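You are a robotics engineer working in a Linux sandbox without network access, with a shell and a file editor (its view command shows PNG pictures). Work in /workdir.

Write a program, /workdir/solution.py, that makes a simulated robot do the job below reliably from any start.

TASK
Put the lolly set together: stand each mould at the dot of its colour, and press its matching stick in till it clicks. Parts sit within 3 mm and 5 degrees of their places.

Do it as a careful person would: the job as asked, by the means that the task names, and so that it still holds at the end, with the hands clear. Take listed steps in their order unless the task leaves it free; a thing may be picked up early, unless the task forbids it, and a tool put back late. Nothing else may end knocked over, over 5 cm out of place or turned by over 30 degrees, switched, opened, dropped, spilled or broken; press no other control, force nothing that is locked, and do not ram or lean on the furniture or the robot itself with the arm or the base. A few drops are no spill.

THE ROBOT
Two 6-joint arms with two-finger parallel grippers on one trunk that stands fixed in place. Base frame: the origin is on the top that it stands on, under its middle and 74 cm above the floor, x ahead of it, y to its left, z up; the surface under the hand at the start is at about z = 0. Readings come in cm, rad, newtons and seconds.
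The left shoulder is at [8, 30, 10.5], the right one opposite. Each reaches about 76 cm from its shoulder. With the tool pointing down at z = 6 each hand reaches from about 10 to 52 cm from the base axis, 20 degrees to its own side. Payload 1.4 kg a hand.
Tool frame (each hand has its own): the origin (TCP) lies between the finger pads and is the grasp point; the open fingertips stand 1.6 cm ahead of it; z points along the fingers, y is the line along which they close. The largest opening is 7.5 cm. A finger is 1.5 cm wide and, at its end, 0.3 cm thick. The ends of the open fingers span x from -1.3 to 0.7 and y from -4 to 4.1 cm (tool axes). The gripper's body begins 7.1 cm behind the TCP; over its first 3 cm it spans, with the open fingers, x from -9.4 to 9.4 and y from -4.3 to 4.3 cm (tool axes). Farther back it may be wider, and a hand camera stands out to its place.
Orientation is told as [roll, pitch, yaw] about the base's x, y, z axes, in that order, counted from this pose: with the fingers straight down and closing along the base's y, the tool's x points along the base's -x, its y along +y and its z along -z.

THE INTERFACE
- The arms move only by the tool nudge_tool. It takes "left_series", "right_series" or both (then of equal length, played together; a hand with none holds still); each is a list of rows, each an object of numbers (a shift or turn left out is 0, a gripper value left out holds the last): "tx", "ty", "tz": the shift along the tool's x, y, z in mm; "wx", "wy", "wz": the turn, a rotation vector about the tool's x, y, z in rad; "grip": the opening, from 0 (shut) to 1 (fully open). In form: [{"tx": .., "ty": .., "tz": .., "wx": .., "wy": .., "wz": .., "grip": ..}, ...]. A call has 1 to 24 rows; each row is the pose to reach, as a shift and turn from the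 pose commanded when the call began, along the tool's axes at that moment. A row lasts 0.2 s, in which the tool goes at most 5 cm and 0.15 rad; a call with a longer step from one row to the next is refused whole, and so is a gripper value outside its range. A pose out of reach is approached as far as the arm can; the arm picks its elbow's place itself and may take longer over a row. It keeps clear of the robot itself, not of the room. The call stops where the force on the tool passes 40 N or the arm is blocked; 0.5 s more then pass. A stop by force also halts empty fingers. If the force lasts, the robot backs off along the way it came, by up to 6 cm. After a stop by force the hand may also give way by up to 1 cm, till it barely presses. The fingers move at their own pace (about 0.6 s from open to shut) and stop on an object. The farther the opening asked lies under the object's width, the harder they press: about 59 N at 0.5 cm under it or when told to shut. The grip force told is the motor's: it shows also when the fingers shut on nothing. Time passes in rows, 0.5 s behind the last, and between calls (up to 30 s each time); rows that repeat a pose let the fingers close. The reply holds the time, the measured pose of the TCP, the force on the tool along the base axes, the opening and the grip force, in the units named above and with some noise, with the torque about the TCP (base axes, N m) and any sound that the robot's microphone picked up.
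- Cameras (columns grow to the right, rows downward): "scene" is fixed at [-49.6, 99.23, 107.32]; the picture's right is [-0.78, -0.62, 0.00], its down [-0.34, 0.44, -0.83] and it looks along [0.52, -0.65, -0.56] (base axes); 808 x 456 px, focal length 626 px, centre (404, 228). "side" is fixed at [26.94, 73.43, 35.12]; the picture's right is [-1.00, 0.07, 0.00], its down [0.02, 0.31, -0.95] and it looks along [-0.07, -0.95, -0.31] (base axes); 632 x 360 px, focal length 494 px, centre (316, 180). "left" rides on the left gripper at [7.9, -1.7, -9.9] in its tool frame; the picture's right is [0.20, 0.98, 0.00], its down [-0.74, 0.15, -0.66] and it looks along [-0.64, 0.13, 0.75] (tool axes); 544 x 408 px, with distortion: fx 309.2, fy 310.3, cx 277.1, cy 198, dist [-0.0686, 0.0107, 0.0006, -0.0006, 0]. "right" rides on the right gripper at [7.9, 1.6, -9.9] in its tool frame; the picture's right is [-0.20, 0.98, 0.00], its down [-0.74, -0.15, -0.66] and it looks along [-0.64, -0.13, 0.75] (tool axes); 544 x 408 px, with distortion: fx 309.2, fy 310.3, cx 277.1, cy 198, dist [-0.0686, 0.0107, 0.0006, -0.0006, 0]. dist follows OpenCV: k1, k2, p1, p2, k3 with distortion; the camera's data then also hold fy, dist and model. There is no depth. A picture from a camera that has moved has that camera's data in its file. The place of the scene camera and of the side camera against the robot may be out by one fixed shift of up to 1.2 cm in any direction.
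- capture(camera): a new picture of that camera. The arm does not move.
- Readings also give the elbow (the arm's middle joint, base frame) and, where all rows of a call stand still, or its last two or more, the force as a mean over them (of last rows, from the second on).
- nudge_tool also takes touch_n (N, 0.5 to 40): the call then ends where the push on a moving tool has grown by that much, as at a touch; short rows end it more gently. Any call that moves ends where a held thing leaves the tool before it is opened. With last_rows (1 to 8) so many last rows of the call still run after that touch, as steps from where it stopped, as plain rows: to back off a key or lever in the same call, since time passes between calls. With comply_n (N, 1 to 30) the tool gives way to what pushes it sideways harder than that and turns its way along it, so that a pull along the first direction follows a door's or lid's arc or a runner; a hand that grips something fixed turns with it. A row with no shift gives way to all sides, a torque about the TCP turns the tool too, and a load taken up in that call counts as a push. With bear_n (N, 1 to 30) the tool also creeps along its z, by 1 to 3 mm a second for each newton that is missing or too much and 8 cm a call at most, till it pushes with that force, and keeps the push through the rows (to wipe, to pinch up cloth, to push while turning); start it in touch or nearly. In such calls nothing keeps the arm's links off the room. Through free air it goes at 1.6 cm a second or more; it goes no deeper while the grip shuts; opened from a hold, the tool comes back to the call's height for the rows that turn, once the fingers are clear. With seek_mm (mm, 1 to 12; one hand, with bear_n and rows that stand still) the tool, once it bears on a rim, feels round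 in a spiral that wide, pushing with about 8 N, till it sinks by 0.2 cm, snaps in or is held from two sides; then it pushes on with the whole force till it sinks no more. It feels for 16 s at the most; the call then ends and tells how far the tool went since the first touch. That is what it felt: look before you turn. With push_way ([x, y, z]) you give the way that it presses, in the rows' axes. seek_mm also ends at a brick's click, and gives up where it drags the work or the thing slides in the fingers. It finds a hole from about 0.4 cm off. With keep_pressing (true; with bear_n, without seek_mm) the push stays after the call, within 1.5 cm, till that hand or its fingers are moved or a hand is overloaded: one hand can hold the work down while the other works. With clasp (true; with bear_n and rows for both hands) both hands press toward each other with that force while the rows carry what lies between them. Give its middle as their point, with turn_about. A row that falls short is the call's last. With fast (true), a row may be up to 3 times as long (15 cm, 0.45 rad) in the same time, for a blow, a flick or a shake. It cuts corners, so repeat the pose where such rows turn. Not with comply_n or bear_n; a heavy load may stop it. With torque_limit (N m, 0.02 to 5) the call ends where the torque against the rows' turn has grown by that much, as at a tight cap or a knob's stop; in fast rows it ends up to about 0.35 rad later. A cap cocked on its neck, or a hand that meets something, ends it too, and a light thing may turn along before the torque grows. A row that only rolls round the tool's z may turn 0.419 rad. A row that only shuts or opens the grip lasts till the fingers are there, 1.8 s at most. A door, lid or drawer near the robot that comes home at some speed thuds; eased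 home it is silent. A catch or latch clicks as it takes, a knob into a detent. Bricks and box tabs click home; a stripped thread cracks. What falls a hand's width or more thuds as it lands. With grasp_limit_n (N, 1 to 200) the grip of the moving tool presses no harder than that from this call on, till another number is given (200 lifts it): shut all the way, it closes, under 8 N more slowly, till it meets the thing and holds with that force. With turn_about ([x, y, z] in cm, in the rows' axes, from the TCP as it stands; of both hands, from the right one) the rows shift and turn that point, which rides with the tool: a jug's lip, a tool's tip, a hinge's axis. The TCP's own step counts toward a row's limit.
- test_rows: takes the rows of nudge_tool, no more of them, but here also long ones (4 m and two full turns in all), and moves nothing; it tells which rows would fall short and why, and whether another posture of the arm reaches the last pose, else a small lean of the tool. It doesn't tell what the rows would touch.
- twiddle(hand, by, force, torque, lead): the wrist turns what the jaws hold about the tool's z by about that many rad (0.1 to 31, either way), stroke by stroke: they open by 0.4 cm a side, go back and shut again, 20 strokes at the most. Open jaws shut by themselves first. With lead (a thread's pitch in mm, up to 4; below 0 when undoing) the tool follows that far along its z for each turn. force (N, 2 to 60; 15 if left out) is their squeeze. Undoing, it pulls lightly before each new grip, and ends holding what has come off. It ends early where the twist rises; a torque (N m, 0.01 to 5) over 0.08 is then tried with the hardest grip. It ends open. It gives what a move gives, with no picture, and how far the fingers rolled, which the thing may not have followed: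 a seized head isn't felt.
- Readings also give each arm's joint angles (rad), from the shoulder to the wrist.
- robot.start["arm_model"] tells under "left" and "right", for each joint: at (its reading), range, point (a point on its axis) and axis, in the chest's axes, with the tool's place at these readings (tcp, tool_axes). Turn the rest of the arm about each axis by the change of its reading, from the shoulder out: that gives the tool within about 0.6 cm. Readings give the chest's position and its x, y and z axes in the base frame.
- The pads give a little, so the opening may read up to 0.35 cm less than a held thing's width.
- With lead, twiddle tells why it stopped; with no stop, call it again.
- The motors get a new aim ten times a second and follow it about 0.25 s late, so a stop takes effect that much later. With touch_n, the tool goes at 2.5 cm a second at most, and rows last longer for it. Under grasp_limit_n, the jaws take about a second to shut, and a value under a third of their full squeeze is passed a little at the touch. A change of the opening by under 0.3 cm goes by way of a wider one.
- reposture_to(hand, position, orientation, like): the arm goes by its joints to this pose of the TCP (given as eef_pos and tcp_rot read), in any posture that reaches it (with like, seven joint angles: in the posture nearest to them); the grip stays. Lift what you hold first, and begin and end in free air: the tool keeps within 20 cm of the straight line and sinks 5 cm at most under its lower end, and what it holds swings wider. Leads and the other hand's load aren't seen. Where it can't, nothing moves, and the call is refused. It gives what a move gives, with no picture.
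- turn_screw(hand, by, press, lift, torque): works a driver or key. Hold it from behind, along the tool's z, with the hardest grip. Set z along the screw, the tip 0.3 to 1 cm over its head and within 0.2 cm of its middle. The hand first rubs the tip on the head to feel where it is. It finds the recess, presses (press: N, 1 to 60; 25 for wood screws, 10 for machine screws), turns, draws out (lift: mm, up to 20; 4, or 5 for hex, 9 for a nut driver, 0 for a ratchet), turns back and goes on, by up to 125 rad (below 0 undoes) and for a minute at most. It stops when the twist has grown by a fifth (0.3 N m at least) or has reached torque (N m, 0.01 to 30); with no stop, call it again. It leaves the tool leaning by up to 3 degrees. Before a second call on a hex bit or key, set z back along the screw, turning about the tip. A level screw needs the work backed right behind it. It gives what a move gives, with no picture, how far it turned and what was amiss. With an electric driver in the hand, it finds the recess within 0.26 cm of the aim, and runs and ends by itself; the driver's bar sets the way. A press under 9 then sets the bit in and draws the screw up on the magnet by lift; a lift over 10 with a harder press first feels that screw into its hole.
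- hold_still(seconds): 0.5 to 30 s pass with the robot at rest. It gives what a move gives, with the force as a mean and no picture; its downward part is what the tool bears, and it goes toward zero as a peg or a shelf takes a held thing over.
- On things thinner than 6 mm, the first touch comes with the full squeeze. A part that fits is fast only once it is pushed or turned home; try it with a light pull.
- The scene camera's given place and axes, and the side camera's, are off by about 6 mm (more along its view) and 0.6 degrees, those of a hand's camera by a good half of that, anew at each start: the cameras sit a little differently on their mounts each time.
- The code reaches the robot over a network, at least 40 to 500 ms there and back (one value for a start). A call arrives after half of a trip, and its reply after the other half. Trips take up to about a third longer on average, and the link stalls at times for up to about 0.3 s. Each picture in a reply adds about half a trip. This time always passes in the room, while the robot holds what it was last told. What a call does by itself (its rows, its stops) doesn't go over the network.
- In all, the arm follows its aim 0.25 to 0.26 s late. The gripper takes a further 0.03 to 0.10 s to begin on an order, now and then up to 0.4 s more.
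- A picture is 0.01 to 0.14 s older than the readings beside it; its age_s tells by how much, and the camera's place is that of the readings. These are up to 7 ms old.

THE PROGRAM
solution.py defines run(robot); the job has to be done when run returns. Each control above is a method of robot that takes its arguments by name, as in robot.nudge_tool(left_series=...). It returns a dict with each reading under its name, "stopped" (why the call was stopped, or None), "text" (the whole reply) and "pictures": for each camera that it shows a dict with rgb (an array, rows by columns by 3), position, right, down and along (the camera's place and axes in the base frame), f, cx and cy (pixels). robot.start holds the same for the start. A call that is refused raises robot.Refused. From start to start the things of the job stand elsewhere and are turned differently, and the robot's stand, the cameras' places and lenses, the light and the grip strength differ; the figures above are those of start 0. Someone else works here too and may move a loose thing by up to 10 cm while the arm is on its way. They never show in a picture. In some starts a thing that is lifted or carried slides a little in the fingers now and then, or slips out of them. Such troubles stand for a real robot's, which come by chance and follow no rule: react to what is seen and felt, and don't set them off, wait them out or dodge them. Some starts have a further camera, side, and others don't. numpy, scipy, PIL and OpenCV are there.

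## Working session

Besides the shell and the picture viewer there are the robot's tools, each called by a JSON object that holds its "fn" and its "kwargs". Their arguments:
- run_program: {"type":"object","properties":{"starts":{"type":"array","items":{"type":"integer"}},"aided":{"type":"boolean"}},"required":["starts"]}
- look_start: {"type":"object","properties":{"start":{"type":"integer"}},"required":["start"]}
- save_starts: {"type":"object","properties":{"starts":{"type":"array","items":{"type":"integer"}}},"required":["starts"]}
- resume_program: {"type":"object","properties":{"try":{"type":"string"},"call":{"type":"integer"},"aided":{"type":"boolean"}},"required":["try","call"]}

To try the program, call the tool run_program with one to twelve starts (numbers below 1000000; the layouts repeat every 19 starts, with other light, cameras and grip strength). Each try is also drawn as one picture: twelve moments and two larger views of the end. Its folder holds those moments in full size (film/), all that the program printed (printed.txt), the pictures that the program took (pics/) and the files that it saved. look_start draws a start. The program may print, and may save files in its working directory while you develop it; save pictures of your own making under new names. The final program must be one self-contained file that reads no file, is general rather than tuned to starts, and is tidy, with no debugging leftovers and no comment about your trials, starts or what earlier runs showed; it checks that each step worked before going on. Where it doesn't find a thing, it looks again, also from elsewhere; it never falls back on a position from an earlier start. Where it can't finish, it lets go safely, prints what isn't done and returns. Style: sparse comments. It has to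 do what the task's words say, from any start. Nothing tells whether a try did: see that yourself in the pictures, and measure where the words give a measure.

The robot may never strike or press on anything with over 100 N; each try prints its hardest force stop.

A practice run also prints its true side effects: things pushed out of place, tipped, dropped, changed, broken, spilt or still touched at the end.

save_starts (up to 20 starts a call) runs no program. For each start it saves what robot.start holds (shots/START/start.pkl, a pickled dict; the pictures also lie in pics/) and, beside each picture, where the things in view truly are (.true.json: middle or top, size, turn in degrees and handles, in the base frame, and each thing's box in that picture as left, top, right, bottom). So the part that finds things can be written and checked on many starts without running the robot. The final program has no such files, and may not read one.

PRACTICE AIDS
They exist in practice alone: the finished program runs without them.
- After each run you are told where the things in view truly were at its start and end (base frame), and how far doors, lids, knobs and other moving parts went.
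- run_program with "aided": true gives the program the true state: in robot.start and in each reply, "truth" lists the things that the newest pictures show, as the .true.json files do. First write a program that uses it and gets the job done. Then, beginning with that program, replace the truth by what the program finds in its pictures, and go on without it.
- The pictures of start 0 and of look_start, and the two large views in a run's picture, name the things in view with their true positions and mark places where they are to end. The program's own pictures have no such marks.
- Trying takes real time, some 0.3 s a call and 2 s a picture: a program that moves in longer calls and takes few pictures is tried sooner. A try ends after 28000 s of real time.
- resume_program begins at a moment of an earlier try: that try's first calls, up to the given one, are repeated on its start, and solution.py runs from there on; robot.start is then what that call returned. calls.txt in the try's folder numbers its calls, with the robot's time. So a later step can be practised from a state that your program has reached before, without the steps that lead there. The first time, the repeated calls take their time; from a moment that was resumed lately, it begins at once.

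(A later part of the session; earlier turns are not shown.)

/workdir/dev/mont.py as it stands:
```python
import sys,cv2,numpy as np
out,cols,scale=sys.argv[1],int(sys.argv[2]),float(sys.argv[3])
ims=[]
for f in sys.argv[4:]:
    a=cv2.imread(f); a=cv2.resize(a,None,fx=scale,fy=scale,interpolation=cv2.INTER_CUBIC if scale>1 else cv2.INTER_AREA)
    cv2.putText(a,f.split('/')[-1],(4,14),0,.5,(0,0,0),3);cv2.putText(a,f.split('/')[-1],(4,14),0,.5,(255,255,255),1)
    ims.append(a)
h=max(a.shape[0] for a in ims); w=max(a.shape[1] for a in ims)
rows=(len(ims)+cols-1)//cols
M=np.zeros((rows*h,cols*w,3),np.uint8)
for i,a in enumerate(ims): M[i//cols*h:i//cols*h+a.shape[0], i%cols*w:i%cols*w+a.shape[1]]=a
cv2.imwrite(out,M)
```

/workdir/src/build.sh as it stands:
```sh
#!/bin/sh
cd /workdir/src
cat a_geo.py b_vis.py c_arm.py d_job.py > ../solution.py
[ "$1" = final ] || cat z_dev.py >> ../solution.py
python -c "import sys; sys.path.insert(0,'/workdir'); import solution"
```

{"fn": "run_program", "kwargs": {"starts": [0,3,5,6,7,8], "aided": true}}

```text
start 0: the program ran to its end; ended at 260 s after 213 calls; force stops 0; side effects: lolly mould blue is still touched; picture: runs/010_start0/film.png
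truly, at the start (base frame, cm): lolly stand middle [35.3, -17.8, 3.2], turned -95.0 degrees; red lolly mould middle [41.0, 9.2, 2.0], turned -84.0 degrees; yellow lolly mould middle [29.7, 20.4, 2.0], turned -84.0 degrees; green lolly mould middle [31.1, 8.1, 2.0], turned -84.0 degrees; blue lolly mould middle [39.6, 21.5, 2.0], turned -84.0 degrees; red lolly stick middle [33.6, -43.4, 7.0], turned -69.0 degrees; yellow lolly stick middle [45.2, -39.0, 7.0], turned -69.0 degrees; green lolly stick middle [27.8, -45.6, 7.0], turned -69.0 degrees; blue lolly stick middle [39.4, -41.2, 7.0], turned -69.0 degrees; mould board middle [35.4, 14.8, 0.4], turned -84.0 degrees; stick board middle [36.5, -42.3, 3.4], turned -69.0 degrees; wooden tray middle [40.0, 62.2, 1.3], turned -90.0 degrees; folded green t-shirt middle [11.6, 60.8, 3.0], turned -89.0 degrees
truly, at the end (base frame, cm): lolly stand middle [35.3, -17.8, 3.2], turned -95.0 degrees; red lolly mould middle [36.0, -10.1, 5.3], turned -95.0 degrees; yellow lolly mould middle [35.6, -15.2, 5.3], turned -95.0 degrees; green lolly mould middle [35.0, -20.5, 5.3], turned -95.0 degrees; blue lolly mould middle [23.7, 2.2, 14.7], turned -90.0 degrees; red lolly stick middle [33.6, -43.4, 7.0], turned -69.0 degrees; yellow lolly stick middle [45.2, -39.0, 7.0], turned -69.0 degrees; green lolly stick middle [27.8, -45.6, 7.0], turned -69.0 degrees; blue lolly stick middle [39.4, -41.2, 7.0], turned -69.0 degrees; mould board middle [35.4, 14.8, 0.4], turned -84.0 degrees; lolly set leaflet middle [63.0, -14.5, 13.3], turned -90.0 degrees
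<run_path>.Setback: the blue mould is not seen in the hand
calls 213 cpu 20

start 3: the program ran to its end; ended at 255 s after 230 calls; force stops 0; side effects: lolly mould blue is still touched; picture: runs/010_start3/film.png
truly, at the start (base frame, cm): lolly stand middle [37.3, -14.8, 3.2], turned -110.0 degrees; red lolly mould middle [41.1, 9.6, 2.0], turned -84.0 degrees; yellow lolly mould middle [29.9, 20.9, 2.0], turned -84.0 degrees; green lolly mould middle [31.1, 8.6, 2.0], turned -84.0 degrees; blue lolly mould middle [39.8, 21.9, 2.0], turned -84.0 degrees; red lolly stick middle [33.2, -47.0, 7.0], turned -90.0 degrees; yellow lolly stick middle [45.6, -47.1, 7.0], turned -90.0 degrees; green lolly stick middle [27.0, -47.0, 7.0], turned -90.0 degrees; blue lolly stick middle [39.4, -47.0, 7.0], turned -90.0 degrees; mould board middle [35.5, 15.2, 0.4], turned -84.0 degrees; stick board middle [36.3, -47.0, 3.4], turned -90.0 degrees; wooden tray middle [40.0, 62.2, 1.3], turned -90.0 degrees; folded green t-shirt middle [11.6, 60.8, 3.0], turned -89.0 degrees; folded green t-shirt middle [12.1, 61.3, 1.0], turned -91.0 degrees
truly, at the end (base frame, cm): lolly stand middle [37.3, -14.8, 3.2], turned -110.0 degrees; red lolly mould middle [40.0, -7.4, 5.3], turned -110.0 degrees; yellow lolly mould middle [38.3, -12.5, 5.3], turned -110.0 degrees; green lolly mould middle [36.4, -17.2, 5.3], turned -110.0 degrees; blue lolly mould middle [23.2, 1.8, 15.4], turned -88.0 degrees; red lolly stick middle [33.2, -47.0, 7.0], turned -90.0 degrees; yellow lolly stick middle [45.6, -47.1, 7.0], turned -90.0 degrees; green lolly stick middle [27.0, -47.0, 7.0], turned -90.0 degrees; blue lolly stick middle [39.4, -47.0, 7.0], turned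 -90.0 degrees; mould board middle [35.6, 15.2, 0.4], turned -84.0 degrees; lolly set leaflet middle [61.9, -17.2, 13.3], turned -87.0 degrees
<run_path>.Setback: the blue mould is not seen in the hand
calls 230 cpu 21

start 5: the program ran to its end; ended at 560 s after 401 calls; force stops 0; side effects: none; picture: runs/010_start5/film.png
truly, at the start (base frame, cm): lolly stand middle [37.7, -18.8, 3.2], turned -79.0 degrees; red lolly mould middle [40.0, 9.0, 2.0], turned -93.0 degrees; yellow lolly mould middle [30.6, 21.9, 2.0], turned -93.0 degrees; green lolly mould middle [30.0, 9.5, 2.0], turned -93.0 degrees; blue lolly mould middle [40.6, 21.4, 2.0], turned -93.0 degrees; red lolly stick middle [34.8, -48.1, 7.0], turned -85.0 degrees; yellow lolly stick middle [47.2, -47.0, 7.0], turned -85.0 degrees; green lolly stick middle [28.6, -48.7, 7.0], turned -85.0 degrees; blue lolly stick middle [41.0, -47.5, 7.0], turned -85.0 degrees; mould board middle [35.3, 15.5, 0.4], turned -93.0 degrees; stick board middle [37.9, -47.8, 3.4], turned -85.0 degrees; wooden tray middle [40.0, 62.2, 1.3], turned -90.0 degrees; folded green t-shirt middle [11.6, 60.8, 3.0], turned -89.0 degrees; folded green t-shirt middle [12.1, 61.3, 1.0], turned -91.0 degrees
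truly, at the end (base frame, cm): lolly stand middle [37.7, -18.8, 3.2], turned -79.0 degrees; red lolly mould middle [36.3, -11.1, 5.3], turned -79.0 degrees; yellow lolly mould middle [37.2, -16.2, 5.3], turned -79.0 degrees; green lolly mould middle [38.2, -21.3, 5.3], turned -79.0 degrees; blue lolly mould middle [39.2, -26.4, 5.3], turned -79.0 degrees; red lolly stick middle [36.3, -11.1, 9.2], turned -79.0 degrees; yellow lolly stick middle [37.3, -16.2, 9.2], turned -79.0 degrees; green lolly stick middle [38.2, -21.3, 9.2], turned -79.0 degrees; blue lolly stick middle [39.3, -26.4, 9.2], turned -79.0 degrees; mould board middle [35.3, 15.5, 0.4], turned -93.0 degrees; stick board middle [37.9, -47.8, 3.4], turned -85.0 degrees; folded green t-shirt middle [11.6, 60.8, 3.0], turned -89.0 degrees; folded green t-shirt middle [12.1, 61.3, 1.0], turned -91.0 degrees; wooden tray middle [40.0, 62.2, 1.3], turned -90.0 degrees; lolly set leaflet middle [60.7, -13.0, 13.3], turned -85.0 degrees
calls 401 cpu 32

start 6: the program ran to its end; ended at 261 s after 229 calls; force stops 0; side effects: lolly mould blue is still touched; picture: runs/010_start6/film.png
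truly, at the start (base frame, cm): lolly stand middle [32.3, -12.1, 3.2], turned -85.0 degrees; red lolly mould middle [38.8, 9.5, 2.0], turned -85.0 degrees; yellow lolly mould middle [27.8, 21.1, 2.0], turned -85.0 degrees; green lolly mould middle [28.9, 8.7, 2.0], turned -85.0 degrees; blue lolly mould middle [37.8, 21.9, 2.0], turned -85.0 degrees; red lolly stick middle [34.5, -48.0, 7.0], turned -101.0 degrees; yellow lolly stick middle [46.6, -50.3, 7.0], turned -101.0 degrees; green lolly stick middle [28.4, -46.8, 7.0], turned -101.0 degrees; blue lolly stick middle [40.5, -49.1, 7.0], turned -101.0 degrees; mould board middle [33.3, 15.3, 0.4], turned -85.0 degrees; stick board middle [37.5, -48.5, 3.4], turned -101.0 degrees; wooden tray middle [40.0, 62.2, 1.3], turned -90.0 degrees; folded green t-shirt middle [11.6, 60.8, 3.0], turned -89.0 degrees; folded green t-shirt middle [12.1, 61.3, 1.0], turned -91.0 degrees; lolly set leaflet middle [61.1, -8.5, 13.3], turned -88.0 degrees
truly, at the end (base frame, cm): lolly stand middle [32.3, -12.1, 3.2], turned -85.0 degrees; red lolly mould middle [31.7, -4.3, 5.3], turned -85.0 degrees; yellow lolly mould middle [32.2, -9.5, 5.3], turned -86.0 degrees; green lolly mould middle [32.5, -14.6, 5.3], turned -85.0 degrees; blue lolly mould middle [33.0, -19.8, 6.6], turned -85.0 degrees; red lolly stick middle [34.5, -48.0, 7.0], turned -101.0 degrees; yellow lolly stick middle [46.6, -50.3, 7.0], turned -101.0 degrees; green lolly stick middle [28.4, -46.8, 7.0], turned -101.0 degrees; blue lolly stick middle [40.5, -49.1, 7.0], turned -101.0 degrees; mould board middle [33.3, 15.3, 0.4], turned -85.0 degrees; lolly set leaflet middle [61.1, -8.5, 13.3], turned -88.0 degrees; stick board middle [37.5, -48.5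, 3.4], turned -101.0 degrees; folded green t-shirt middle [11.6, 60.8, 3.0], turned -89.0 degrees; folded green t-shirt middle [12.1, 61.3, 1.0], turned -91.0 degrees; wooden tray middle [40.0, 62.2, 1.3], turned -90.0 degrees
<run_path>.Setback: the blue mould is not seen in the hand
calls 229 cpu 21

start 7: the program ran to its end; ended at 223 s after 138 calls; force stops 0; side effects: none; picture: runs/010_start7/film.png
truly, at the start (base frame, cm): lolly stand middle [36.1, -13.8, 3.2], turned -96.0 degrees; red lolly mould middle [39.6, 9.5, 2.0], turned -91.0 degrees; yellow lolly mould middle [29.8, 22.0, 2.0], turned -91.0 degrees; green lolly mould middle [29.6, 9.6, 2.0], turned -91.0 degrees; blue lolly mould middle [39.8, 21.9, 2.0], turned -91.0 degrees; red lolly stick middle [33.2, -48.9, 7.0], turned -74.0 degrees; yellow lolly stick middle [45.1, -45.4, 7.0], turned -74.0 degrees; green lolly stick middle [27.2, -50.6, 7.0], turned -74.0 degrees; blue lolly stick middle [39.1, -47.1, 7.0], turned -74.0 degrees; mould board middle [34.7, 15.7, 0.4], turned -91.0 degrees; stick board middle [36.1, -48.0, 3.4], turned -74.0 degrees; wooden tray middle [40.0, 62.2, 1.3], turned -90.0 degrees; folded green t-shirt middle [11.6, 60.8, 3.0], turned -89.0 degrees; folded green t-shirt middle [12.1, 61.3, 1.0], turned -91.0 degrees
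truly, at the end (base frame, cm): lolly stand middle [36.1, -13.8, 3.2], turned -96.0 degrees; red lolly mould middle [36.9, -6.0, 5.3], turned -96.0 degrees; yellow lolly mould middle [36.5, -11.3, 5.3], turned -96.0 degrees; green lolly mould middle [29.6, 9.6, 2.0], turned -91.0 degrees; blue lolly mould middle [39.8, 21.9, 2.0], turned -91.0 degrees; red lolly stick middle [33.2, -48.9, 7.0], turned -74.0 degrees; yellow lolly stick middle [45.1, -45.4, 7.0], turned -74.0 degrees; green lolly stick middle [27.2, -50.6, 7.0], turned -74.0 degrees; blue lolly stick middle [39.1, -47.1, 7.0], turned -74.0 degrees; mould board middle [34.7, 15.7, 0.4], turned -91.0 degrees; lolly set leaflet middle [61.8, -15.4, 13.3], turned -88.0 degrees; stick board middle [36.1, -48.0, 3.4], turned -74.0 degrees
<run_path>.Setback: the left hand cannot reach [30.  6.  2.]
calls 138 cpu 13

start 8: the program ran to its end; ended at 458 s after 388 calls; force stops 0; side effects: none; picture: runs/010_start8/film.png
truly, at the start (base frame, cm): lolly stand middle [32.9, -13.4, 3.2], turned -87.0 degrees; red lolly mould middle [39.2, 8.8, 2.0], turned -93.0 degrees; yellow lolly mould middle [29.9, 21.7, 2.0], turned -93.0 degrees; green lolly mould middle [29.3, 9.3, 2.0], turned -93.0 degrees; blue lolly mould middle [39.9, 21.2, 2.0], turned -93.0 degrees; red lolly stick middle [34.0, -45.0, 7.0], turned -77.0 degrees; yellow lolly stick middle [46.1, -42.2, 7.0], turned -77.0 degrees; green lolly stick middle [28.0, -46.4, 7.0], turned -77.0 degrees; blue lolly stick middle [40.1, -43.6, 7.0], turned -77.0 degrees; mould board middle [34.6, 15.2, 0.4], turned -93.0 degrees; stick board middle [37.1, -44.3, 3.4], turned -77.0 degrees; wooden tray middle [40.0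, 62.2, 1.3], turned -90.0 degrees; folded green t-shirt middle [11.6, 60.8, 3.0], turned -89.0 degrees; folded green t-shirt middle [12.1, 61.3, 1.0], turned -91.0 degrees
truly, at the end (base frame, cm): lolly stand middle [32.9, -13.4, 3.2], turned -87.0 degrees; red lolly mould middle [32.5, -5.5, 5.3], turned -87.0 degrees; yellow lolly mould middle [32.7, -10.8, 5.3], turned -87.0 degrees; green lolly mould middle [33.1, -15.9, 5.3], turned -87.0 degrees; blue lolly mould middle [33.3, -21.1, 5.3], turned -87.0 degrees; red lolly stick middle [32.5, -5.5, 9.2], turned -87.0 degrees; yellow lolly stick middle [32.7, -10.8, 9.2], turned -87.0 degrees; green lolly stick middle [33.1, -15.9, 9.2], turned -87.0 degrees; blue lolly stick middle [33.3, -21.1, 9.1], turned -87.0 degrees; mould board middle [34.6, 15.2, 0.4], turned -93.0 degrees; stick board middle [37.1, -44.3, 3.4], turned -77.0 degrees; folded green t-shirt middle [11.6, 60.8, 3.0], turned -89.0 degrees; folded green t-shirt middle [12.1, 61.3, 1.0], turned -91.0 degrees; wooden tray middle [40.0, 62.2, 1.3], turned -90.0 degrees
calls 388 cpu 35
```

```bash
cd /workdir/runs; for s in 0 3 6 7; do echo == $s; grep -v "^  File\|^    \|^Trace" 010_start$s/trace.txt | tail -6 | cut -c1-170; ls 010_start$s/ov | tail -1; done; for s in 0 3 5 6 7 8; do grep "stand \[" 010_start$s/trace.txt | awk 'NR%25==1' | cut -c1-130;  done; grep -h TEXT 010*/trace.txt | grep -v snap | cut -c1-250; grep "find green" 010_start7/trace.txt
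```

```text
== 0
  #208 r n=2 at [24.68 -1.27 16.06] off [ 0.11 -0.14  0.46] [ 0.42 -0.22  0.36] F [0.6 0.  0.6] w 4.8 
  #210 r n=4 at [24.75 -1.23 16.07] off [ 0.18 -0.1   0.47] [ 0.44 -0.11  0.08] F [-0.5  1.   0.6] w 2.53 
  #211 l n=4 at [24.01  4.98 13.65] off [ 0.03 -0.01 -0.1 ] [0.39 0.53 0.09] F [ 0.6 -0.6  0. ] w 7.44 
  #212 l n=4 at [24.01 10.79 15.61] off [ 0.05 -0.01 -0.51] [0.74 0.16 0.23] F [-1.4 -0.7 -2.9] w 7.44 
<run_path>.Setback: the blue mould is not seen in the hand

213.jpg
== 3
  #225 r n=2 at [22.67 -0.98 19.  ] off [ 0.19 -0.11  0.29] [ 0.29 -0.26  0.02] F [1.3 0.1 1.5] w 4.78 
  #227 r n=4 at [22.65 -0.88 19.09] off [ 0.17 -0.01  0.38] [ 0.47 -0.23  0.16] F [ 1.2 -1.   0.3] w 2.5 
  #228 l n=4 at [23.94  5.07 13.57] off [-0.02  0.07 -0.11] [ 0.26  0.52 -0.02] F [ 1.  -0.2  0.6] w 7.45 
  #229 l n=4 at [23.87 10.96 15.38] off [-0.03  0.02 -0.55] [ 0.57 -0.03  0.16] F [-1.4 -0.5 -1.2] w 7.45 
<run_path>.Setback: the blue mould is not seen in the hand

230.jpg
== 6
  #227 load 0.52 tool in part [ 0.11  0.   -0.41] [  0.23 -10.64   0.2 ] raw [ 0.11  0.01 -0.41] [  0.27 -10.62   0.22]
  #227 MEASURE [-0.03  0.01  2.45] [ 0.01 -0.03  0.29] tip [-0.02  0.01 -6.35]
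  #228 r n=3 at [ 33.2  -19.61  10.72] off [-0.08  0.08  0.03] [-0.21  0.41  0.08] F [2.4 0.5 1.1] w 2.5 
  #229 stand [0.87, 0.87] [ 33.07 -11.76   0.14] -0.1 bend [ 0.62  2.32 -0.03] ([32.3, -12.1, 3.2], 5.0)
<run_path>.Setback: the blue mould is not seen in the hand

229.jpg
== 7
  #135 find green mould 0.70 mid [30.01 10.05  1.98] zaxis [-0.04 -1.   -0.06] xhead -2.4 ([29.6, 9.6, 2.0], -91.0)
  #136 l n=4 at [30.13 12.29  3.2 ] off [0.02 0.04 0.42] [-0.26 -0.49 -0.04] F [ 0.3 -0.1  1.9] w 7.51 
  #137 l n=2 at [30.12 12.28  2.64] off [0.04 0.06 0.29] [-0.04 -0.27 -0.1 ] F [0.5 0.4 1. ] w 7.51 
  #138 find green mould 0.57 mid [29.83  8.68  1.25] zaxis [ 0.11  0.99 -0.04] xhead 173.9 ([29.6, 9.6, 2.0], -91.0)
<run_path>.Setback: the left hand cannot reach [30.  6.  2.]

138.jpg
  #9 stand [0.42, 0.98] [ 35.63 -18.09  -0.12] -2.8 bend [-1.8  -3.15 -0.  ] ([35.3, -17.8, 3.2], -5.0)
  #172 stand [0.23, 0.99] [ 35.3  -18.33  -0.24] -2.6 bend [-1.96 -3.46  0.06] ([35.3, -17.8, 3.2], -5.0)
  #9 stand [0.4, 0.96] [ 37.25 -14.42   0.01] -20.7 bend [ 2.61  0.67 -0.1 ] ([37.3, -14.8, 3.2], -20.0)
  #135 stand [0.85, 0.85] [ 37.2  -14.24   0.13] -20.4 bend [ 2.89 -0.17 -0.26] ([37.3, -14.8, 3.2], -20.0)
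  #9 stand [0.39, 0.97] [ 37.81 -18.27  -0.09] 13.3 bend [-0.81  0.72  0.06] ([37.7, -18.8, 3.2], 11.0)
  #165 stand [0.97, 0.97] [ 37.69 -18.71  -0.02] 13.2 bend [-1.36  0.46  0.16] ([37.7, -18.8, 3.2], 11.0)
  #273 stand [1.0, 1.0] [ 38.17 -18.56  -0.04] 13.0 bend [-1.16  0.51  0.22] ([37.7, -18.8, 3.2], 11.0)
  #384 stand [1.0] [ 37.29 -18.98  -0.13] 13.6 bend [-1.31  1.3   0.24] ([37.7, -18.8, 3.2], 11.0)
  #9 stand [0.59, 0.96] [ 32.53 -11.91   0.  ] 0.8 bend [0.19 2.13 0.05] ([32.3, -12.1, 3.2], 5.0)
  #169 stand [0.99, 0.99] [ 32.49 -11.47   0.21] 0.6 bend [ 1.16  2.35 -0.14] ([32.3, -12.1, 3.2], 5.0)
  #9 stand [0.36, 0.95] [ 35.93 -12.82   0.  ] -6.7 bend [1.61 3.69 0.05] ([36.1, -13.8, 3.2], -6.0)
  #9 stand [0.58, 0.99] [ 32.96 -13.7   -0.11] 4.2 bend [-0.74 -2.66 -0.07] ([32.9, -13.4, 3.2], 3.0)
  #158 stand [1.0, 1.0] [ 32.94 -13.82  -0.18] 4.2 bend [-0.56 -2.78 -0.08] ([32.9, -13.4, 3.2], 3.0)
  #255 stand [1.0, 1.0] [ 33.21 -13.92  -0.24] 4.6 bend [-1.07 -2.68  0.06] ([32.9, -13.4, 3.2], 3.0)
  #365 stand [0.14, 1.0] [ 32.69 -13.74  -0.37] 4.2 bend [-0.45 -1.95 -0.11] ([32.9, -13.4, 3.2], 3.0)
  #3 find green mould 0.91 mid [29.43 10.98  1.63] zaxis [-0.06 -1.   -0.05] xhead -3.2 ([29.6, 9.6, 2.0], -91.0)
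  #9 find green stick: none
  #11 find green stick: none
  #13 find green stick 0.94 mid [ 26.9  -52.13   9.14] zaxis [0.  0.1 1. ] xhead 15.2 ([27.2, -50.6, 7.0], -74.0)
  #130 find green mould 0.89 mid [29.99 10.21  2.  ] zaxis [-0.04 -1.   -0.07] xhead -2.5 ([29.6, 9.6, 2.0], -91.0)
  #135 find green mould 0.70 mid [30.01 10.05  1.98] zaxis [-0.04 -1.   -0.06] xhead -2.4 ([29.6, 9.6, 2.0], -91.0)
  #138 find green mould 0.57 mid [29.83  8.68  1.25] zaxis [ 0.11  0.99 -0.04] xhead 173.9 ([29.6, 9.6, 2.0], -91.0)
```

```bash
cd /workdir; python dev/mont.py v/a.png 3 0.5 $(for s in 0 3 6 7; do ls runs/010_start$s/ov/*.jpg | tail -1; done) runs/010_start7/ov/003.jpg
```

```text
(no output)
```

View /workdir/v/a.png

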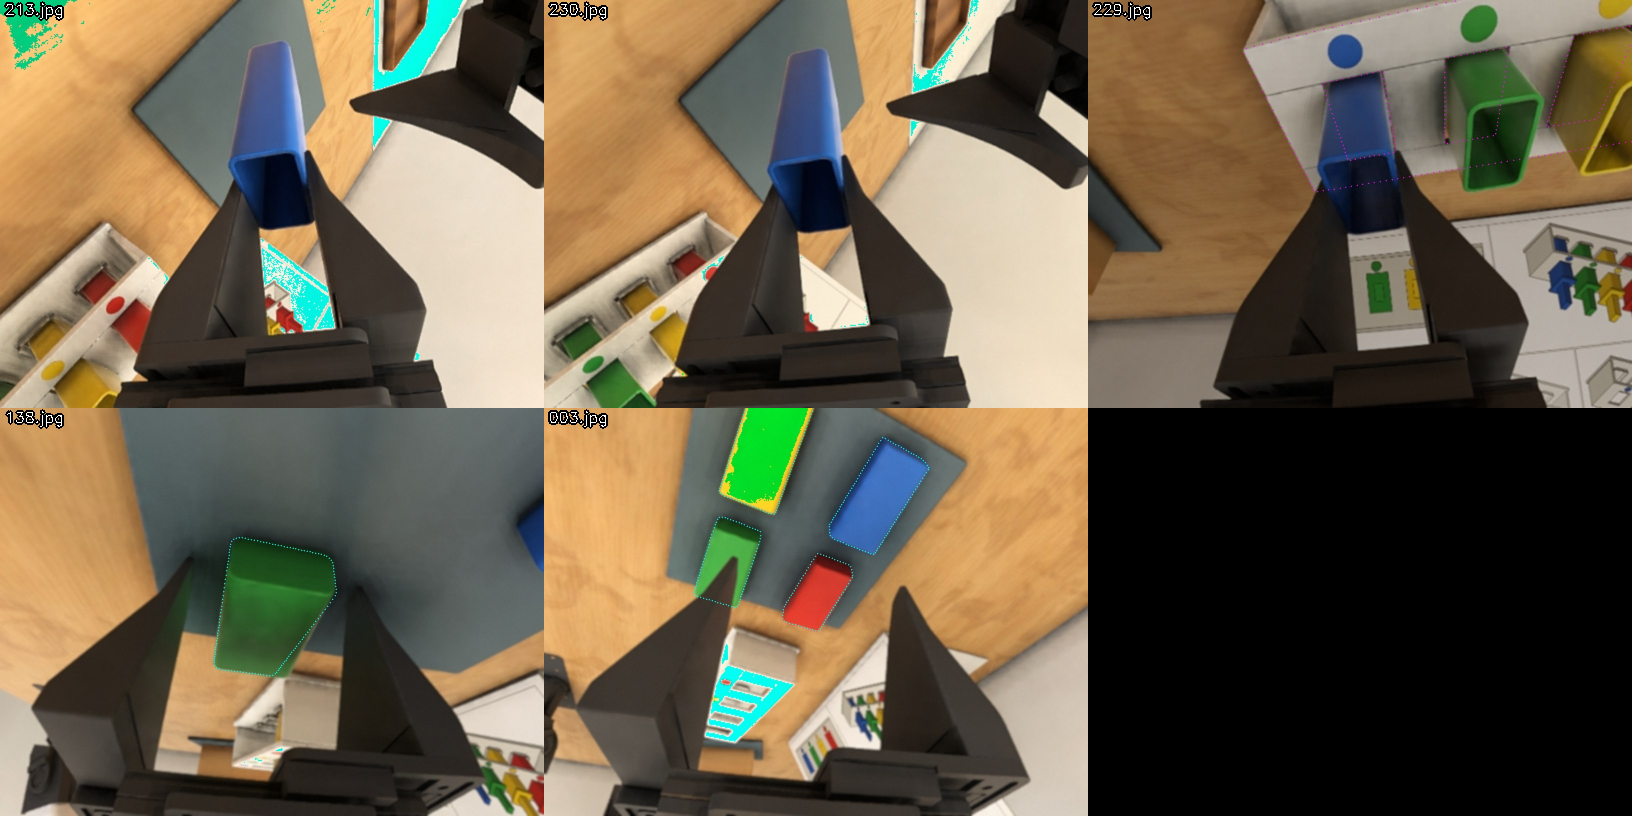

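```bash
cd /workdir/runs; for s in 0 3 5 6 7 8; do echo == $s; grep " load " 010_start$s/trace.txt | sed 's/ raw.*//' | awk '{k=$0; sub(/.*tool in part/,"",k); if(k!=p) print; p=k}' | cut -c1-90 | tr -s ' ' | sed 's/tool in part//; s/load//' | paste - - | head -12; done 2>&1 | head -70
```

```text
== 0
 #32  0.78  [ 0.01 0.85 -6.93] [-79.07 -80.06 -61.42]	 #46  0.99  [ 0.07 0. -0.49] [-0.26 -9.62 -0.76]
 #84  0.75  [ 0.02 0.68 -6.78] [-79.31 -80.31 -61.3 ]	 #103  0.98  [-0.18 0.01 -0.29] [ 0.03 -8.88 -0.58]
 #148  0.94  [ 0.01 0.77 -6.87] [-79.25 -80.6 -61.45]	 #163  0.81  [ 0.33 -0.01 -0.55] [ -0.53 -11.17 0.28]
 #199  0.64  [-0.02 0.78 -6.77] [-78.8 -79.82 -61.68]	
== 3
 #33  0.80  [ 0.01 0.8 -6.8 ] [-80.28 -81.46 -60.43]	 #47  0.98  [ 0.02 -0. -0.46] [ 0.06 -9.97 -0.44]
 #101  0.85  [ 0.04 0.56 -6.66] [-80.27 -81.55 -60.74]	 #118  1.00  [-0.03 0. -0.35] [-0.45 -8.88 -0.6 ]
 #154  0.91  [-0.01 0.78 -6.99] [-80.7 -81.63 -60.25]	 #171  0.84  [ 0.3 -0.01 -0.61] [ -0.85 -11.31 0.15]
 #216  0.70  [-0.04 0.72 -6.82] [-79.66 -80.41 -61.08]	
== 5
 #27  1.00  [ 0. 0.9 -6.6] [-79.15 -79.12 -62.25]	 #40  0.99  [ 0.06 -0.01 -0.23] [ 0. -9.61 -0.45]
 #74  0.95  [ 0.02 0.75 -6.68] [-79.97 -79.87 -61.59]	 #92  1.00  [ 0.12 -0.01 -0.27] [-0.55 -9.67 -0.36]
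 #131  0.99  [-0.02 1.09 -6.71] [-78.62 -78.49 -62.69]	 #152  0.88  [-0.14 -0.01 -0.27] [ 0.06 -10.3 0.34]
 #200  0.86  [ 0.02 0.64 -6.76] [-83.53 -83.66 -58.97]	 #219  0.56  [ 0.05 0.02 -0.57] [ 0.22 -10.18 0.52]
 #261  0.84  [-0.16 -0.01 2.99] [ 0.4 -15.05 0.52]	 #297  0.81  [0.02 0.01 2.97] [ 25.15 -0.23 178.23]
 #337  0.80  [ 0.18 -0.01 2.98] [ -24.22 -0.66 -178.14]	 #339  0.92  [ 0.1 -0. 3.31] [ -19.95 -0.66 -178.69]
 #380  0.83  [0.17 0. 3.06] [ 0.43 -15.41 0.07]	
== 6
 #32  1.00  [ 0.01 0.77 -6.69] [-79.01 -79.8 -61.72]	 #47  0.92  [-0.04 -0.01 -0.46] [ -0.21 -10.02 -0.07]
 #83  0.89  [ 0.02 0.85 -6.6 ] [-79.56 -80.54 -61.4 ]	 #100  0.99  [ 0.06 -0. -0.42] [-0.51 -9.88 -0.36]
 #133  0.99  [-0.01 1.11 -6.85] [-79.02 -79.76 -61.65]	 #150  0.92  [-0.15 -0. -0.38] [-0.22 -9.77 0.16]
 #198  0.77  [-0.05 0.82 -6.76] [-79.33 -79.54 -61.5 ]	 #214  0.58  [ 0.11 0. -0.41] [ 0.23 -10.64 0.2 ]
== 7
 #32  0.97  [ 0. 0.72 -6.87] [-81.44 -81.03 -60.69]	 #34  0.89  [-0. 0.72 -7.07] [-83.22 -82.79 -59.19]
 #49  0.91  [-0.01 -0. -0.32] [-0.02 -9.11 -0.83]	 #87  0.94  [ 0.03 0.55 -6.68] [-81.8 -82.38 -59.92]
 #104  0.96  [-0.24 0.01 -0.26] [ 0.06 -8.75 -0.69]	
== 8
 #27  1.00  [ 0.01 0.77 -6.7 ] [-79.31 -79.9 -61.68]	 #41  0.97  [ 0.12 -0. -0.41] [ -0.06 -10.13 -0.55]
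 #76  0.88  [ 0.02 0.86 -6.66] [-79.78 -80.3 -61.48]	 #92  0.98  [-0.05 -0. -0.33] [-0.14 -9.54 -0.25]
 #125  0.98  [-0.01 0.78 -6.81] [-78.8 -79.8 -61.83]	 #127  0.98  [-0.01 0.96 -6.76] [-92.61 -93.48 -49.61]
 #141  0.89  [-0.02 0.02 -0.46] [-0.21 -9.92 0.04]	 #174  0.90  [-0.02 0.81 -6.76] [-79.51 -79.8 -61.43]
 #188  0.48  [ 0.2 0.03 -0.54] [ 0.16 -10.38 0.39]	 #191  0.74  [ 0.06 0.03 -0.54] [ 0.13 -14.47 0.46]
 #229  0.83  [-0.06 0. 2.82] [ 0.36 -15.76 0.3 ]	 #277  0.82  [-0.11 -0.01 3.26] [ -0.29 -16.4 -0.2 ]
 #279  0.96  [ 0.17 -0.01 3.69] [ -0.31 -14.39 -0.21]	 #324  0.79  [-0.01 0.02 3.03] [ 0.1 -15.83 0.02]
 #357  0.86  [0.06 0. 2.89] [ 0.54 -15.86 0.04]	
```

```bash
cd /workdir && ls && cat build.sh && wc -l src/*.py && cat src/a_geo.py
```

```text
dev
pics
runs
shots
solution.py
src
start0
vcat: build.sh: No such file or directory
```

```bash
cd /workdir && cat src/b_vis.py
```

```text
# ---------------------------------------------------------------- pictures

def flat(P):
    return P[..., :2] / np.maximum(P[..., 2:], 1e-2)


def hull(P):
    return cv2.convexHull(flat(P).astype(np.float32), returnPoints=False)[:, 0]


def sample(image, uv):
    uv = uv.astype(np.float32)
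    return cv2.remap(image, uv[..., 0], uv[..., 1], cv2.INTER_LINEAR, borderMode=cv2.BORDER_REPLICATE)


def grown(mask, pixels):
    return cv2.dilate(mask.astype(np.uint8), np.ones((2 * pixels + 1,) * 2, np.uint8)) > 0


def centroid(mask):
    m = cv2.moments(mask.astype(np.uint8), True)
    return np.array([m['m10'], m['m01']]) / max(m['m00'], 1)


def colour_balance(picture):
    rgb = np.asarray(picture['rgb'], np.float32) / 255
    hue, sat, val = cv2.split(cv2.cvtColor(rgb, cv2.COLOR_RGB2HSV))
    wood = rgb[(hue > 20) & (hue < 43) & (sat > 0.42) & (sat < 0.72) & (val > 0.4)]
    if len(wood) < 2000:
        return np.ones(3)
    gains = WOOD / np.median(wood / wood[:, :1], axis=0)
    return gains / gains.mean()


class View:
    """One picture, with its camera's pose and the pixels that the hand hides."""

    def __init__(self, picture, gains):
        self.image = (np.asarray(picture['rgb']) * gains).astype(np.float32)
        self.size = self.image.shape[:2]
        self.f = np.array([picture['f'], picture.get('fy', picture['f'])])
        self.c = np.array([picture['cx'], picture['cy']])
        self.dist = np.array(picture.get('dist', np.zeros(5)), float)
        axes = np.array([picture['right'], picture['down'], picture['along']], float).T
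        self.T = pose(Rotation.from_matrix(axes).as_matrix(), picture['position'])
        self.hidden = np.zeros(self.size, bool)
        self.smooth = cv2.GaussianBlur(self.image, (0, 0), 0.7)
        hue, sat, val = cv2.split(cv2.cvtColor(self.smooth / 255, cv2.COLOR_RGB2HSV))
        self.masks = {colour: (sat * val > 0.07) & np.any([((hue - low) % 360 < high - low) & (sat > least)
                                                           for low, high, least in ranges], axis=0)
                      for colour, ranges in COLOURS.items()}

    def pixels(self, P):
        """Projects points given in the camera's frame."""
        x, y = np.moveaxis(flat(P), -1, 0)
        k1, k2, p1, p2, k3 = self.dist
        r2 = np.minimum(x * x + y * y, 2.5)
        g = 1 + r2 * (k1 + r2 * (k2 + r2 * k3))
        return np.stack([x * g + 2 * p1 * x * y + p2 * (r2 + 2 * x * x),
                         y * g + 2 * p2 * x * y + p1 * (r2 + 2 * y * y)], -1) * self.f + self.c

    def project(self, points):
        return self.pixels(apply(inv(self.T), points))

    def ray(self, uv):
        K = np.array([[self.f[0], 0, self.c[0]], [0, self.f[1], self.c[1]], [0, 0, 1]])
        d = np.append(cv2.undistortPoints(np.array([[uv]], float), K, self.dist), 1)
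        return self.T[:3, :3] @ d / norm(d)

    def at_height(self, uv, z):
        d = self.ray(uv)
        return self.T[:3, 3] + d * (z - self.T[2, 3]) / min(d[2], -0.02)

    def cover(self, solids):
        """The pixels that convex solids cover."""
        mask = np.zeros(self.size, np.uint8)
        t = np.arange(4)[None, :, None] / 4
        for P in placed(inv(self.T), solids):
            if P[:, 2].min() > 0.5:
                H = P[hull(P)]
                rim = (H[:, None] * (1 - t) + np.roll(H, -1, 0)[:, None] * t).reshape(-1, 3)
                corners = np.round(np.clip(self.pixels(rim), -3000, 3000) * 8).astype(np.int32)
                cv2.fillPoly(mask, [corners], 1, cv2.LINE_8, 3)
        return mask > 0

    def hiding(self, solids, margin=3):
        return self.hidden | grown(self.cover(solids), margin)

    def shows(self, uv, hidden):
        u, v = np.round(np.clip(uv, -10, 1e4)).astype(int).T
        ok = (u >= 4) & (u < self.size[1] - 4) & (v >= 4) & (v < self.size[0] - 4)
        ok[ok] = ~hidden[v[ok], u[ok]]
        return ok

    def blobs(self, colour, hidden, least=12):
        mask = (self.masks[colour] & ~hidden).astype(np.uint8)
        for operation in (cv2.MORPH_OPEN, cv2.MORPH_CLOSE):
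            mask = cv2.morphologyEx(mask, operation, np.ones((3, 3)))
        n, labels, stats, _ = cv2.connectedComponentsWithStats(mask)
        return [labels == i for i in range(1, n) if stats[i, cv2.CC_STAT_AREA] >= least]

    def outline(self, solids, T):
        """Points and directions along the silhouette, in the solids' own frame."""
        C = inv(self.T) @ T
        rims = [P[hull(apply(C, P))] for P in solids]
        polygons = [flat(apply(C, R)) * self.f for R in rims]
        points, ways = [], []
        for R, polygon in zip(rims, polygons):
            sides = norm(np.roll(polygon, -1, 0) - polygon, axis=1)
            run = np.append(0, np.cumsum(sides))
            at = np.arange(1.5, run[-1], max(3.0, run[-1] / 400))
            k = np.searchsorted(run, at) - 1
            D = (np.roll(R, -1, 0) - R)[k]
            P = R[k] + D * ((at - run[k]) / sides[k])[:, None]
            q = flat(apply(C, P)) * self.f
            free = np.ones(len(P), bool)
            for other in polygons:
                if other is not polygon:
                    e = np.roll(other, -1, 0) - other
                    n = np.c_[e[:, 1], -e[:, 0]] / (norm(e, axis=1)[:, None] + 1e-9)
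                    free &= (q @ n.T - (other * n).sum(1)).max(1) > 1.0
            points.append(P[free])
            ways.append(D[free])
        return np.vstack(points), np.vstack(ways)

    def edges_near(self, uv, n, reach, mask):
        """Offsets along n to where the mask ends or, with no mask, the picture darkens."""
        t = np.arange(-reach - 3, reach + 3.01, 0.5)
        at = uv[:, None] + t[None, :, None] * n[:, None]
        aside = np.c_[-n[:, 1], n[:, 0]][:, None]
        profile = sum(sample(self.image, at + k * aside) for k in (-1, 0, 1)) / 3
        step = profile[:, :-3] - profile[:, 3:]
        t = (t[:-3] + t[3:]) / 2
        strength = norm(step, axis=2) / 1.7
        if mask is None:
            strength, gate = strength * (step.sum(2) > 0), 1
        else:
            m = np.pad(sample(mask.astype(np.float32), at), ((0, 0), (4, 4)), mode='edge')
            gate = np.maximum(m[:, :-11], m[:, 2:-9]) * (1 - m[:, 10:-1])
        peak = np.zeros(strength.shape, bool)
        peak[:, 2:-2] = (strength[:, 2:-2] >= strength[:, 1:-3]) & (strength[:, 2:-2] > strength[:, 3:-1])
        score = np.sqrt(strength) * gate * peak * np.exp(-0.5 * (t / reach) ** 2) * (abs(t) <= reach + 0.5)
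        i, k = np.arange(len(uv)), np.clip(score.argmax(1), 2, len(t) - 3)
        a, b, c = strength[i, k - 2], strength[i, k], strength[i, k + 2]
        offset = t[k] + np.clip(0.5 * (a - c) / np.minimum(a - 2 * b + c, -1e-6), -0.5, 0.5)
        return offset, (score[i, k] > 1.5) & (b > 7)

    def align(self, T, prior, sigma, P, targets, n, scale):
        """Robust Gauss-Newton steps that bring model points P onto their target edges."""
        sigma = np.append(sigma[:3], np.radians(sigma[3:]))
        for _ in range(3):
            C = inv(self.T) @ T
            X = apply(C, P)
            uv = self.pixels(X)
            miss = ((uv - targets) * n).sum(1)
            G = np.stack([((self.pixels(X + 1e-4 * C[:3, k]) - uv) * n).sum(1) / 1e-4 for k in range(3)], 1)
            J = np.c_[G, np.cross(P, G)]
            weight = 0.5 / (1 + (miss / scale) ** 2) ** 2
            off = inv(prior) @ T
            pull = np.append(off[:3, 3], rotvec(off)) / sigma ** 2
            d = -np.linalg.solve(J.T @ (J * weight[:, None]) + np.diag(sigma ** -2.0), J.T @ (weight * miss) + pull)
            T = T @ pose(rot(d[3:]), d[:3])
        return T, ((self.project(apply(T, P)) - targets) * n).sum(1)

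    def fit(self, edges, prior, sigma, start=None, reaches=(12, 8, 5, 3, 2)):
        """Fits a pose to the picture; gives it with the share of the edges in view that agree.

        edges(T) lists (points, directions, colour mask, hidden pixels); sigma is the
        prior's spread along and about its own axes, in cm and degrees.
        """
        T = prior if start is None else start
        for reach in reaches:
            found, seen = [], 0
            for P, D, mask, hidden in edges(T):
                uv = self.project(apply(T, P))
                e = self.project(apply(T, P + 1e-3 * D)) - uv
                n = np.c_[e[:, 1], -e[:, 0]] / (norm(e, axis=1)[:, None] + 1e-12)
                k = self.shows(uv, hidden)
                if k.any():
                    offset, ok = self.edges_near(uv[k], n[k], reach, mask)
                    found.append(np.c_[P[k], uv[k] + offset[:, None] * n[k], n[k]][ok])
                    seen += k.sum()
            if seen < 25:
                return T, 0.0
            F = np.vstack(found)
            T, miss = self.align(T, prior, sigma, F[:, :3], F[:, 3:5], F[:, 5:], 0.7 * reach)
        return T, (abs(miss) < 1.0).sum() / seen


def fit_mount(view, side, width):
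    """Where the camera sits on the hand, from the outline of the open fingers."""
    s = view.smooth
    dark = (s.max(2) < 95) & (s[..., 0] > s[..., 2] - 4) & (np.ptp(s, axis=2) < 30)
    fingers = finger_solids(width)

    def edges(T):
        P, D = view.outline(fingers, T)
        k = (P[:, 2] > -5.3) & (view.project(apply(T, P))[:, 1] < 300)
        return [(P[k], D[k], dark, view.hidden)]

    T, share = view.fit(edges, view.T @ inv(MOUNTS[side]), [0.35] * 3 + [0.3] * 3, reaches=(24, 16, 10, 6, 3, 2))
    return inv(T) @ view.T, share


def fit_part(view, kind, colour, prior, sigma, hidden, floor=-9.0, **options):
    """Fits a part's silhouette, and a mould's inner rim, leaving out what lies under the floor height."""

    def edges(T):
        P, D = view.outline(SHAPES[kind], T)
        k = apply(T, P)[:, 2] > floor
        groups = [(P[k], D[k], view.masks[colour], hidden)]
        eye = apply(inv(T), view.T[:3, 3])
        if kind == 'mould' and eye[2] > 1:
            P, D = INNER_RIM
            k = (np.cross(D, UP) * (eye - P)).sum(1) > 0.15 * norm(D, axis=1) * norm(eye)
            groups.append((P[k], D[k], None, hidden))
        return groups

    return view.fit(edges, prior, sigma, **options)


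def in_holder(kind, T):
    return kind == 'stick' and tilt(T[:3, 2]) < 25


def silhouette(view, kind, T):
    return view.cover(placed(T, SHAPES[kind][:2 if in_holder(kind, T) else None]))


def overlap(a, b):
    return np.count_nonzero(a & b) / max(np.count_nonzero(a | b), 1)


def middle(kind, T):
    return apply(T, [0, 0, -4.4 if kind == 'mould' else 0.8])


def centred(view, kind, T, blob, hidden, level=False):
    """Shifts a pose, level or across the view, till its silhouette sits on the blob."""
    aim = centroid(blob)
    for i in range(3):
        p = middle(kind, T)
        uv = view.project(p)
        if i:
            uv = uv + aim - centroid(cover)
        else:
            uv = aim
        q = view.at_height(uv, p[2]) if level else view.T[:3, 3] + view.ray(uv) * norm(p - view.T[:3, 3])
        T = shift(*(q - p)) @ T
        cover = silhouette(view, kind, T) & ~hidden
        if not cover.any():
            break
    return T, overlap(cover, blob)


def on_table(p):
    return 8 < p[0] < 56 and -64 < p[1] < 42


def find_part(view, kind, colour, hidden):
    """The best resting pose of a part in the picture, with a score up to 1."""
    best = None, 0.0
    for blob in view.blobs(colour, hidden, 40):
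        for rest in RESTS[kind]:
            T, _ = centred(view, kind, rest, blob, hidden, True)
            size = silhouette(view, kind, T).sum()
            if not on_table(middle(kind, T)) or not 0.25 < blob.sum() / (size + 1) < 2.5:
                continue
            guesses = [centred(view, kind, pose(rz(yaw)) @ rest, blob, hidden, True) for yaw in range(0, 360, 15)]
            for guess, match in sorted(guesses, key=lambda g: -g[1])[:5]:
                if match > 0.5:
                    best = max(best, refit(view, kind, colour, guess, blob, hidden), key=lambda b: b[1])
    return best


def refit(view, kind, colour, guess, blob, hidden):
    upright = abs(guess[:3, :3].T @ UP)
    floor = guess[2, 3] - 0.7 if in_holder(kind, guess) else -9
    T, share = fit_part(view, kind, colour, guess, [1.0] * 3 + list(2.5 + 8 * upright), hidden, floor)
    return T, share * overlap(silhouette(view, kind, T) & ~hidden, blob)


def find_dots(view):
    dots = []
    for colour in COLOURS:
        for blob in view.blobs(colour, view.hidden):
            uv = centroid(blob)
            p = view.at_height(uv, PLATE_Z)
            expected = cv2.contourArea(view.project(DOT[0] + p * [1, 1, 0]).astype(np.float32))
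            if 0.55 < blob.sum() / (expected + 1e-6) < 1.8:
                dots.append((colour, p, uv))
    return dots


def stand_guesses(view, slots):
    """Poses of the stand that its dots suggest, each with the slots by colour and the dots used."""
    dots, guesses = find_dots(view), []
    for (ca, a, _), (cb, b, _) in permutations(dots, 2):
        ya, yb = (slots[ca], slots[cb]) if slots else SLOT_YS[[0, 3]]
        if ca == cb or yb < ya or not 0.8 < norm(b - a) / (yb - ya) < 1.25:
            continue
        T = pose(rz(heading(b - a) - 90), (a + b) / 2) @ shift(-DOT_X, -(ya + yb) / 2, -PLATE_Z)
        used = {}
        for y in SLOT_YS:
            spot = a + (b - a) * (y - ya) / (yb - ya)
            used.update({c: (y, uv) for c, p, uv in dots
                         if norm(p - spot) < 0.9 and (not slots or slots[c] == y)})
        if slots or len({y for y, _ in used.values()}) == 4:
            guesses.append((T, slots or {c: y for c, (y, _) in used.items()}, list(used.values())))
    return sorted(guesses, key=lambda guess: -len(guess[2]))[:4]


def fit_stand(view, prior, slots, hidden, dots=(), spread=3.0):
    sigma, start = [3, 3, 1.5, spread, spread, 8], prior
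    if dots:
        P = np.repeat([[DOT_X, y, PLATE_Z] for y, _ in dots], 2, 0)
        targets = np.repeat([uv for _, uv in dots], 2, 0)
        start, _ = view.align(prior, prior, sigma, P, targets, np.tile(np.eye(2), (len(dots), 1)), 30)
    groups = [(*PLATE, None, hidden)]
    for colour, y in slots.items():
        groups.append((HOLE[0] + [0, y, 0], HOLE[1], None, hidden))
        groups.append((DOT[0] + [DOT_X, y, 0], DOT[1], view.masks[colour], hidden))
    return view.fit(lambda T: groups, prior, sigma, start)
```

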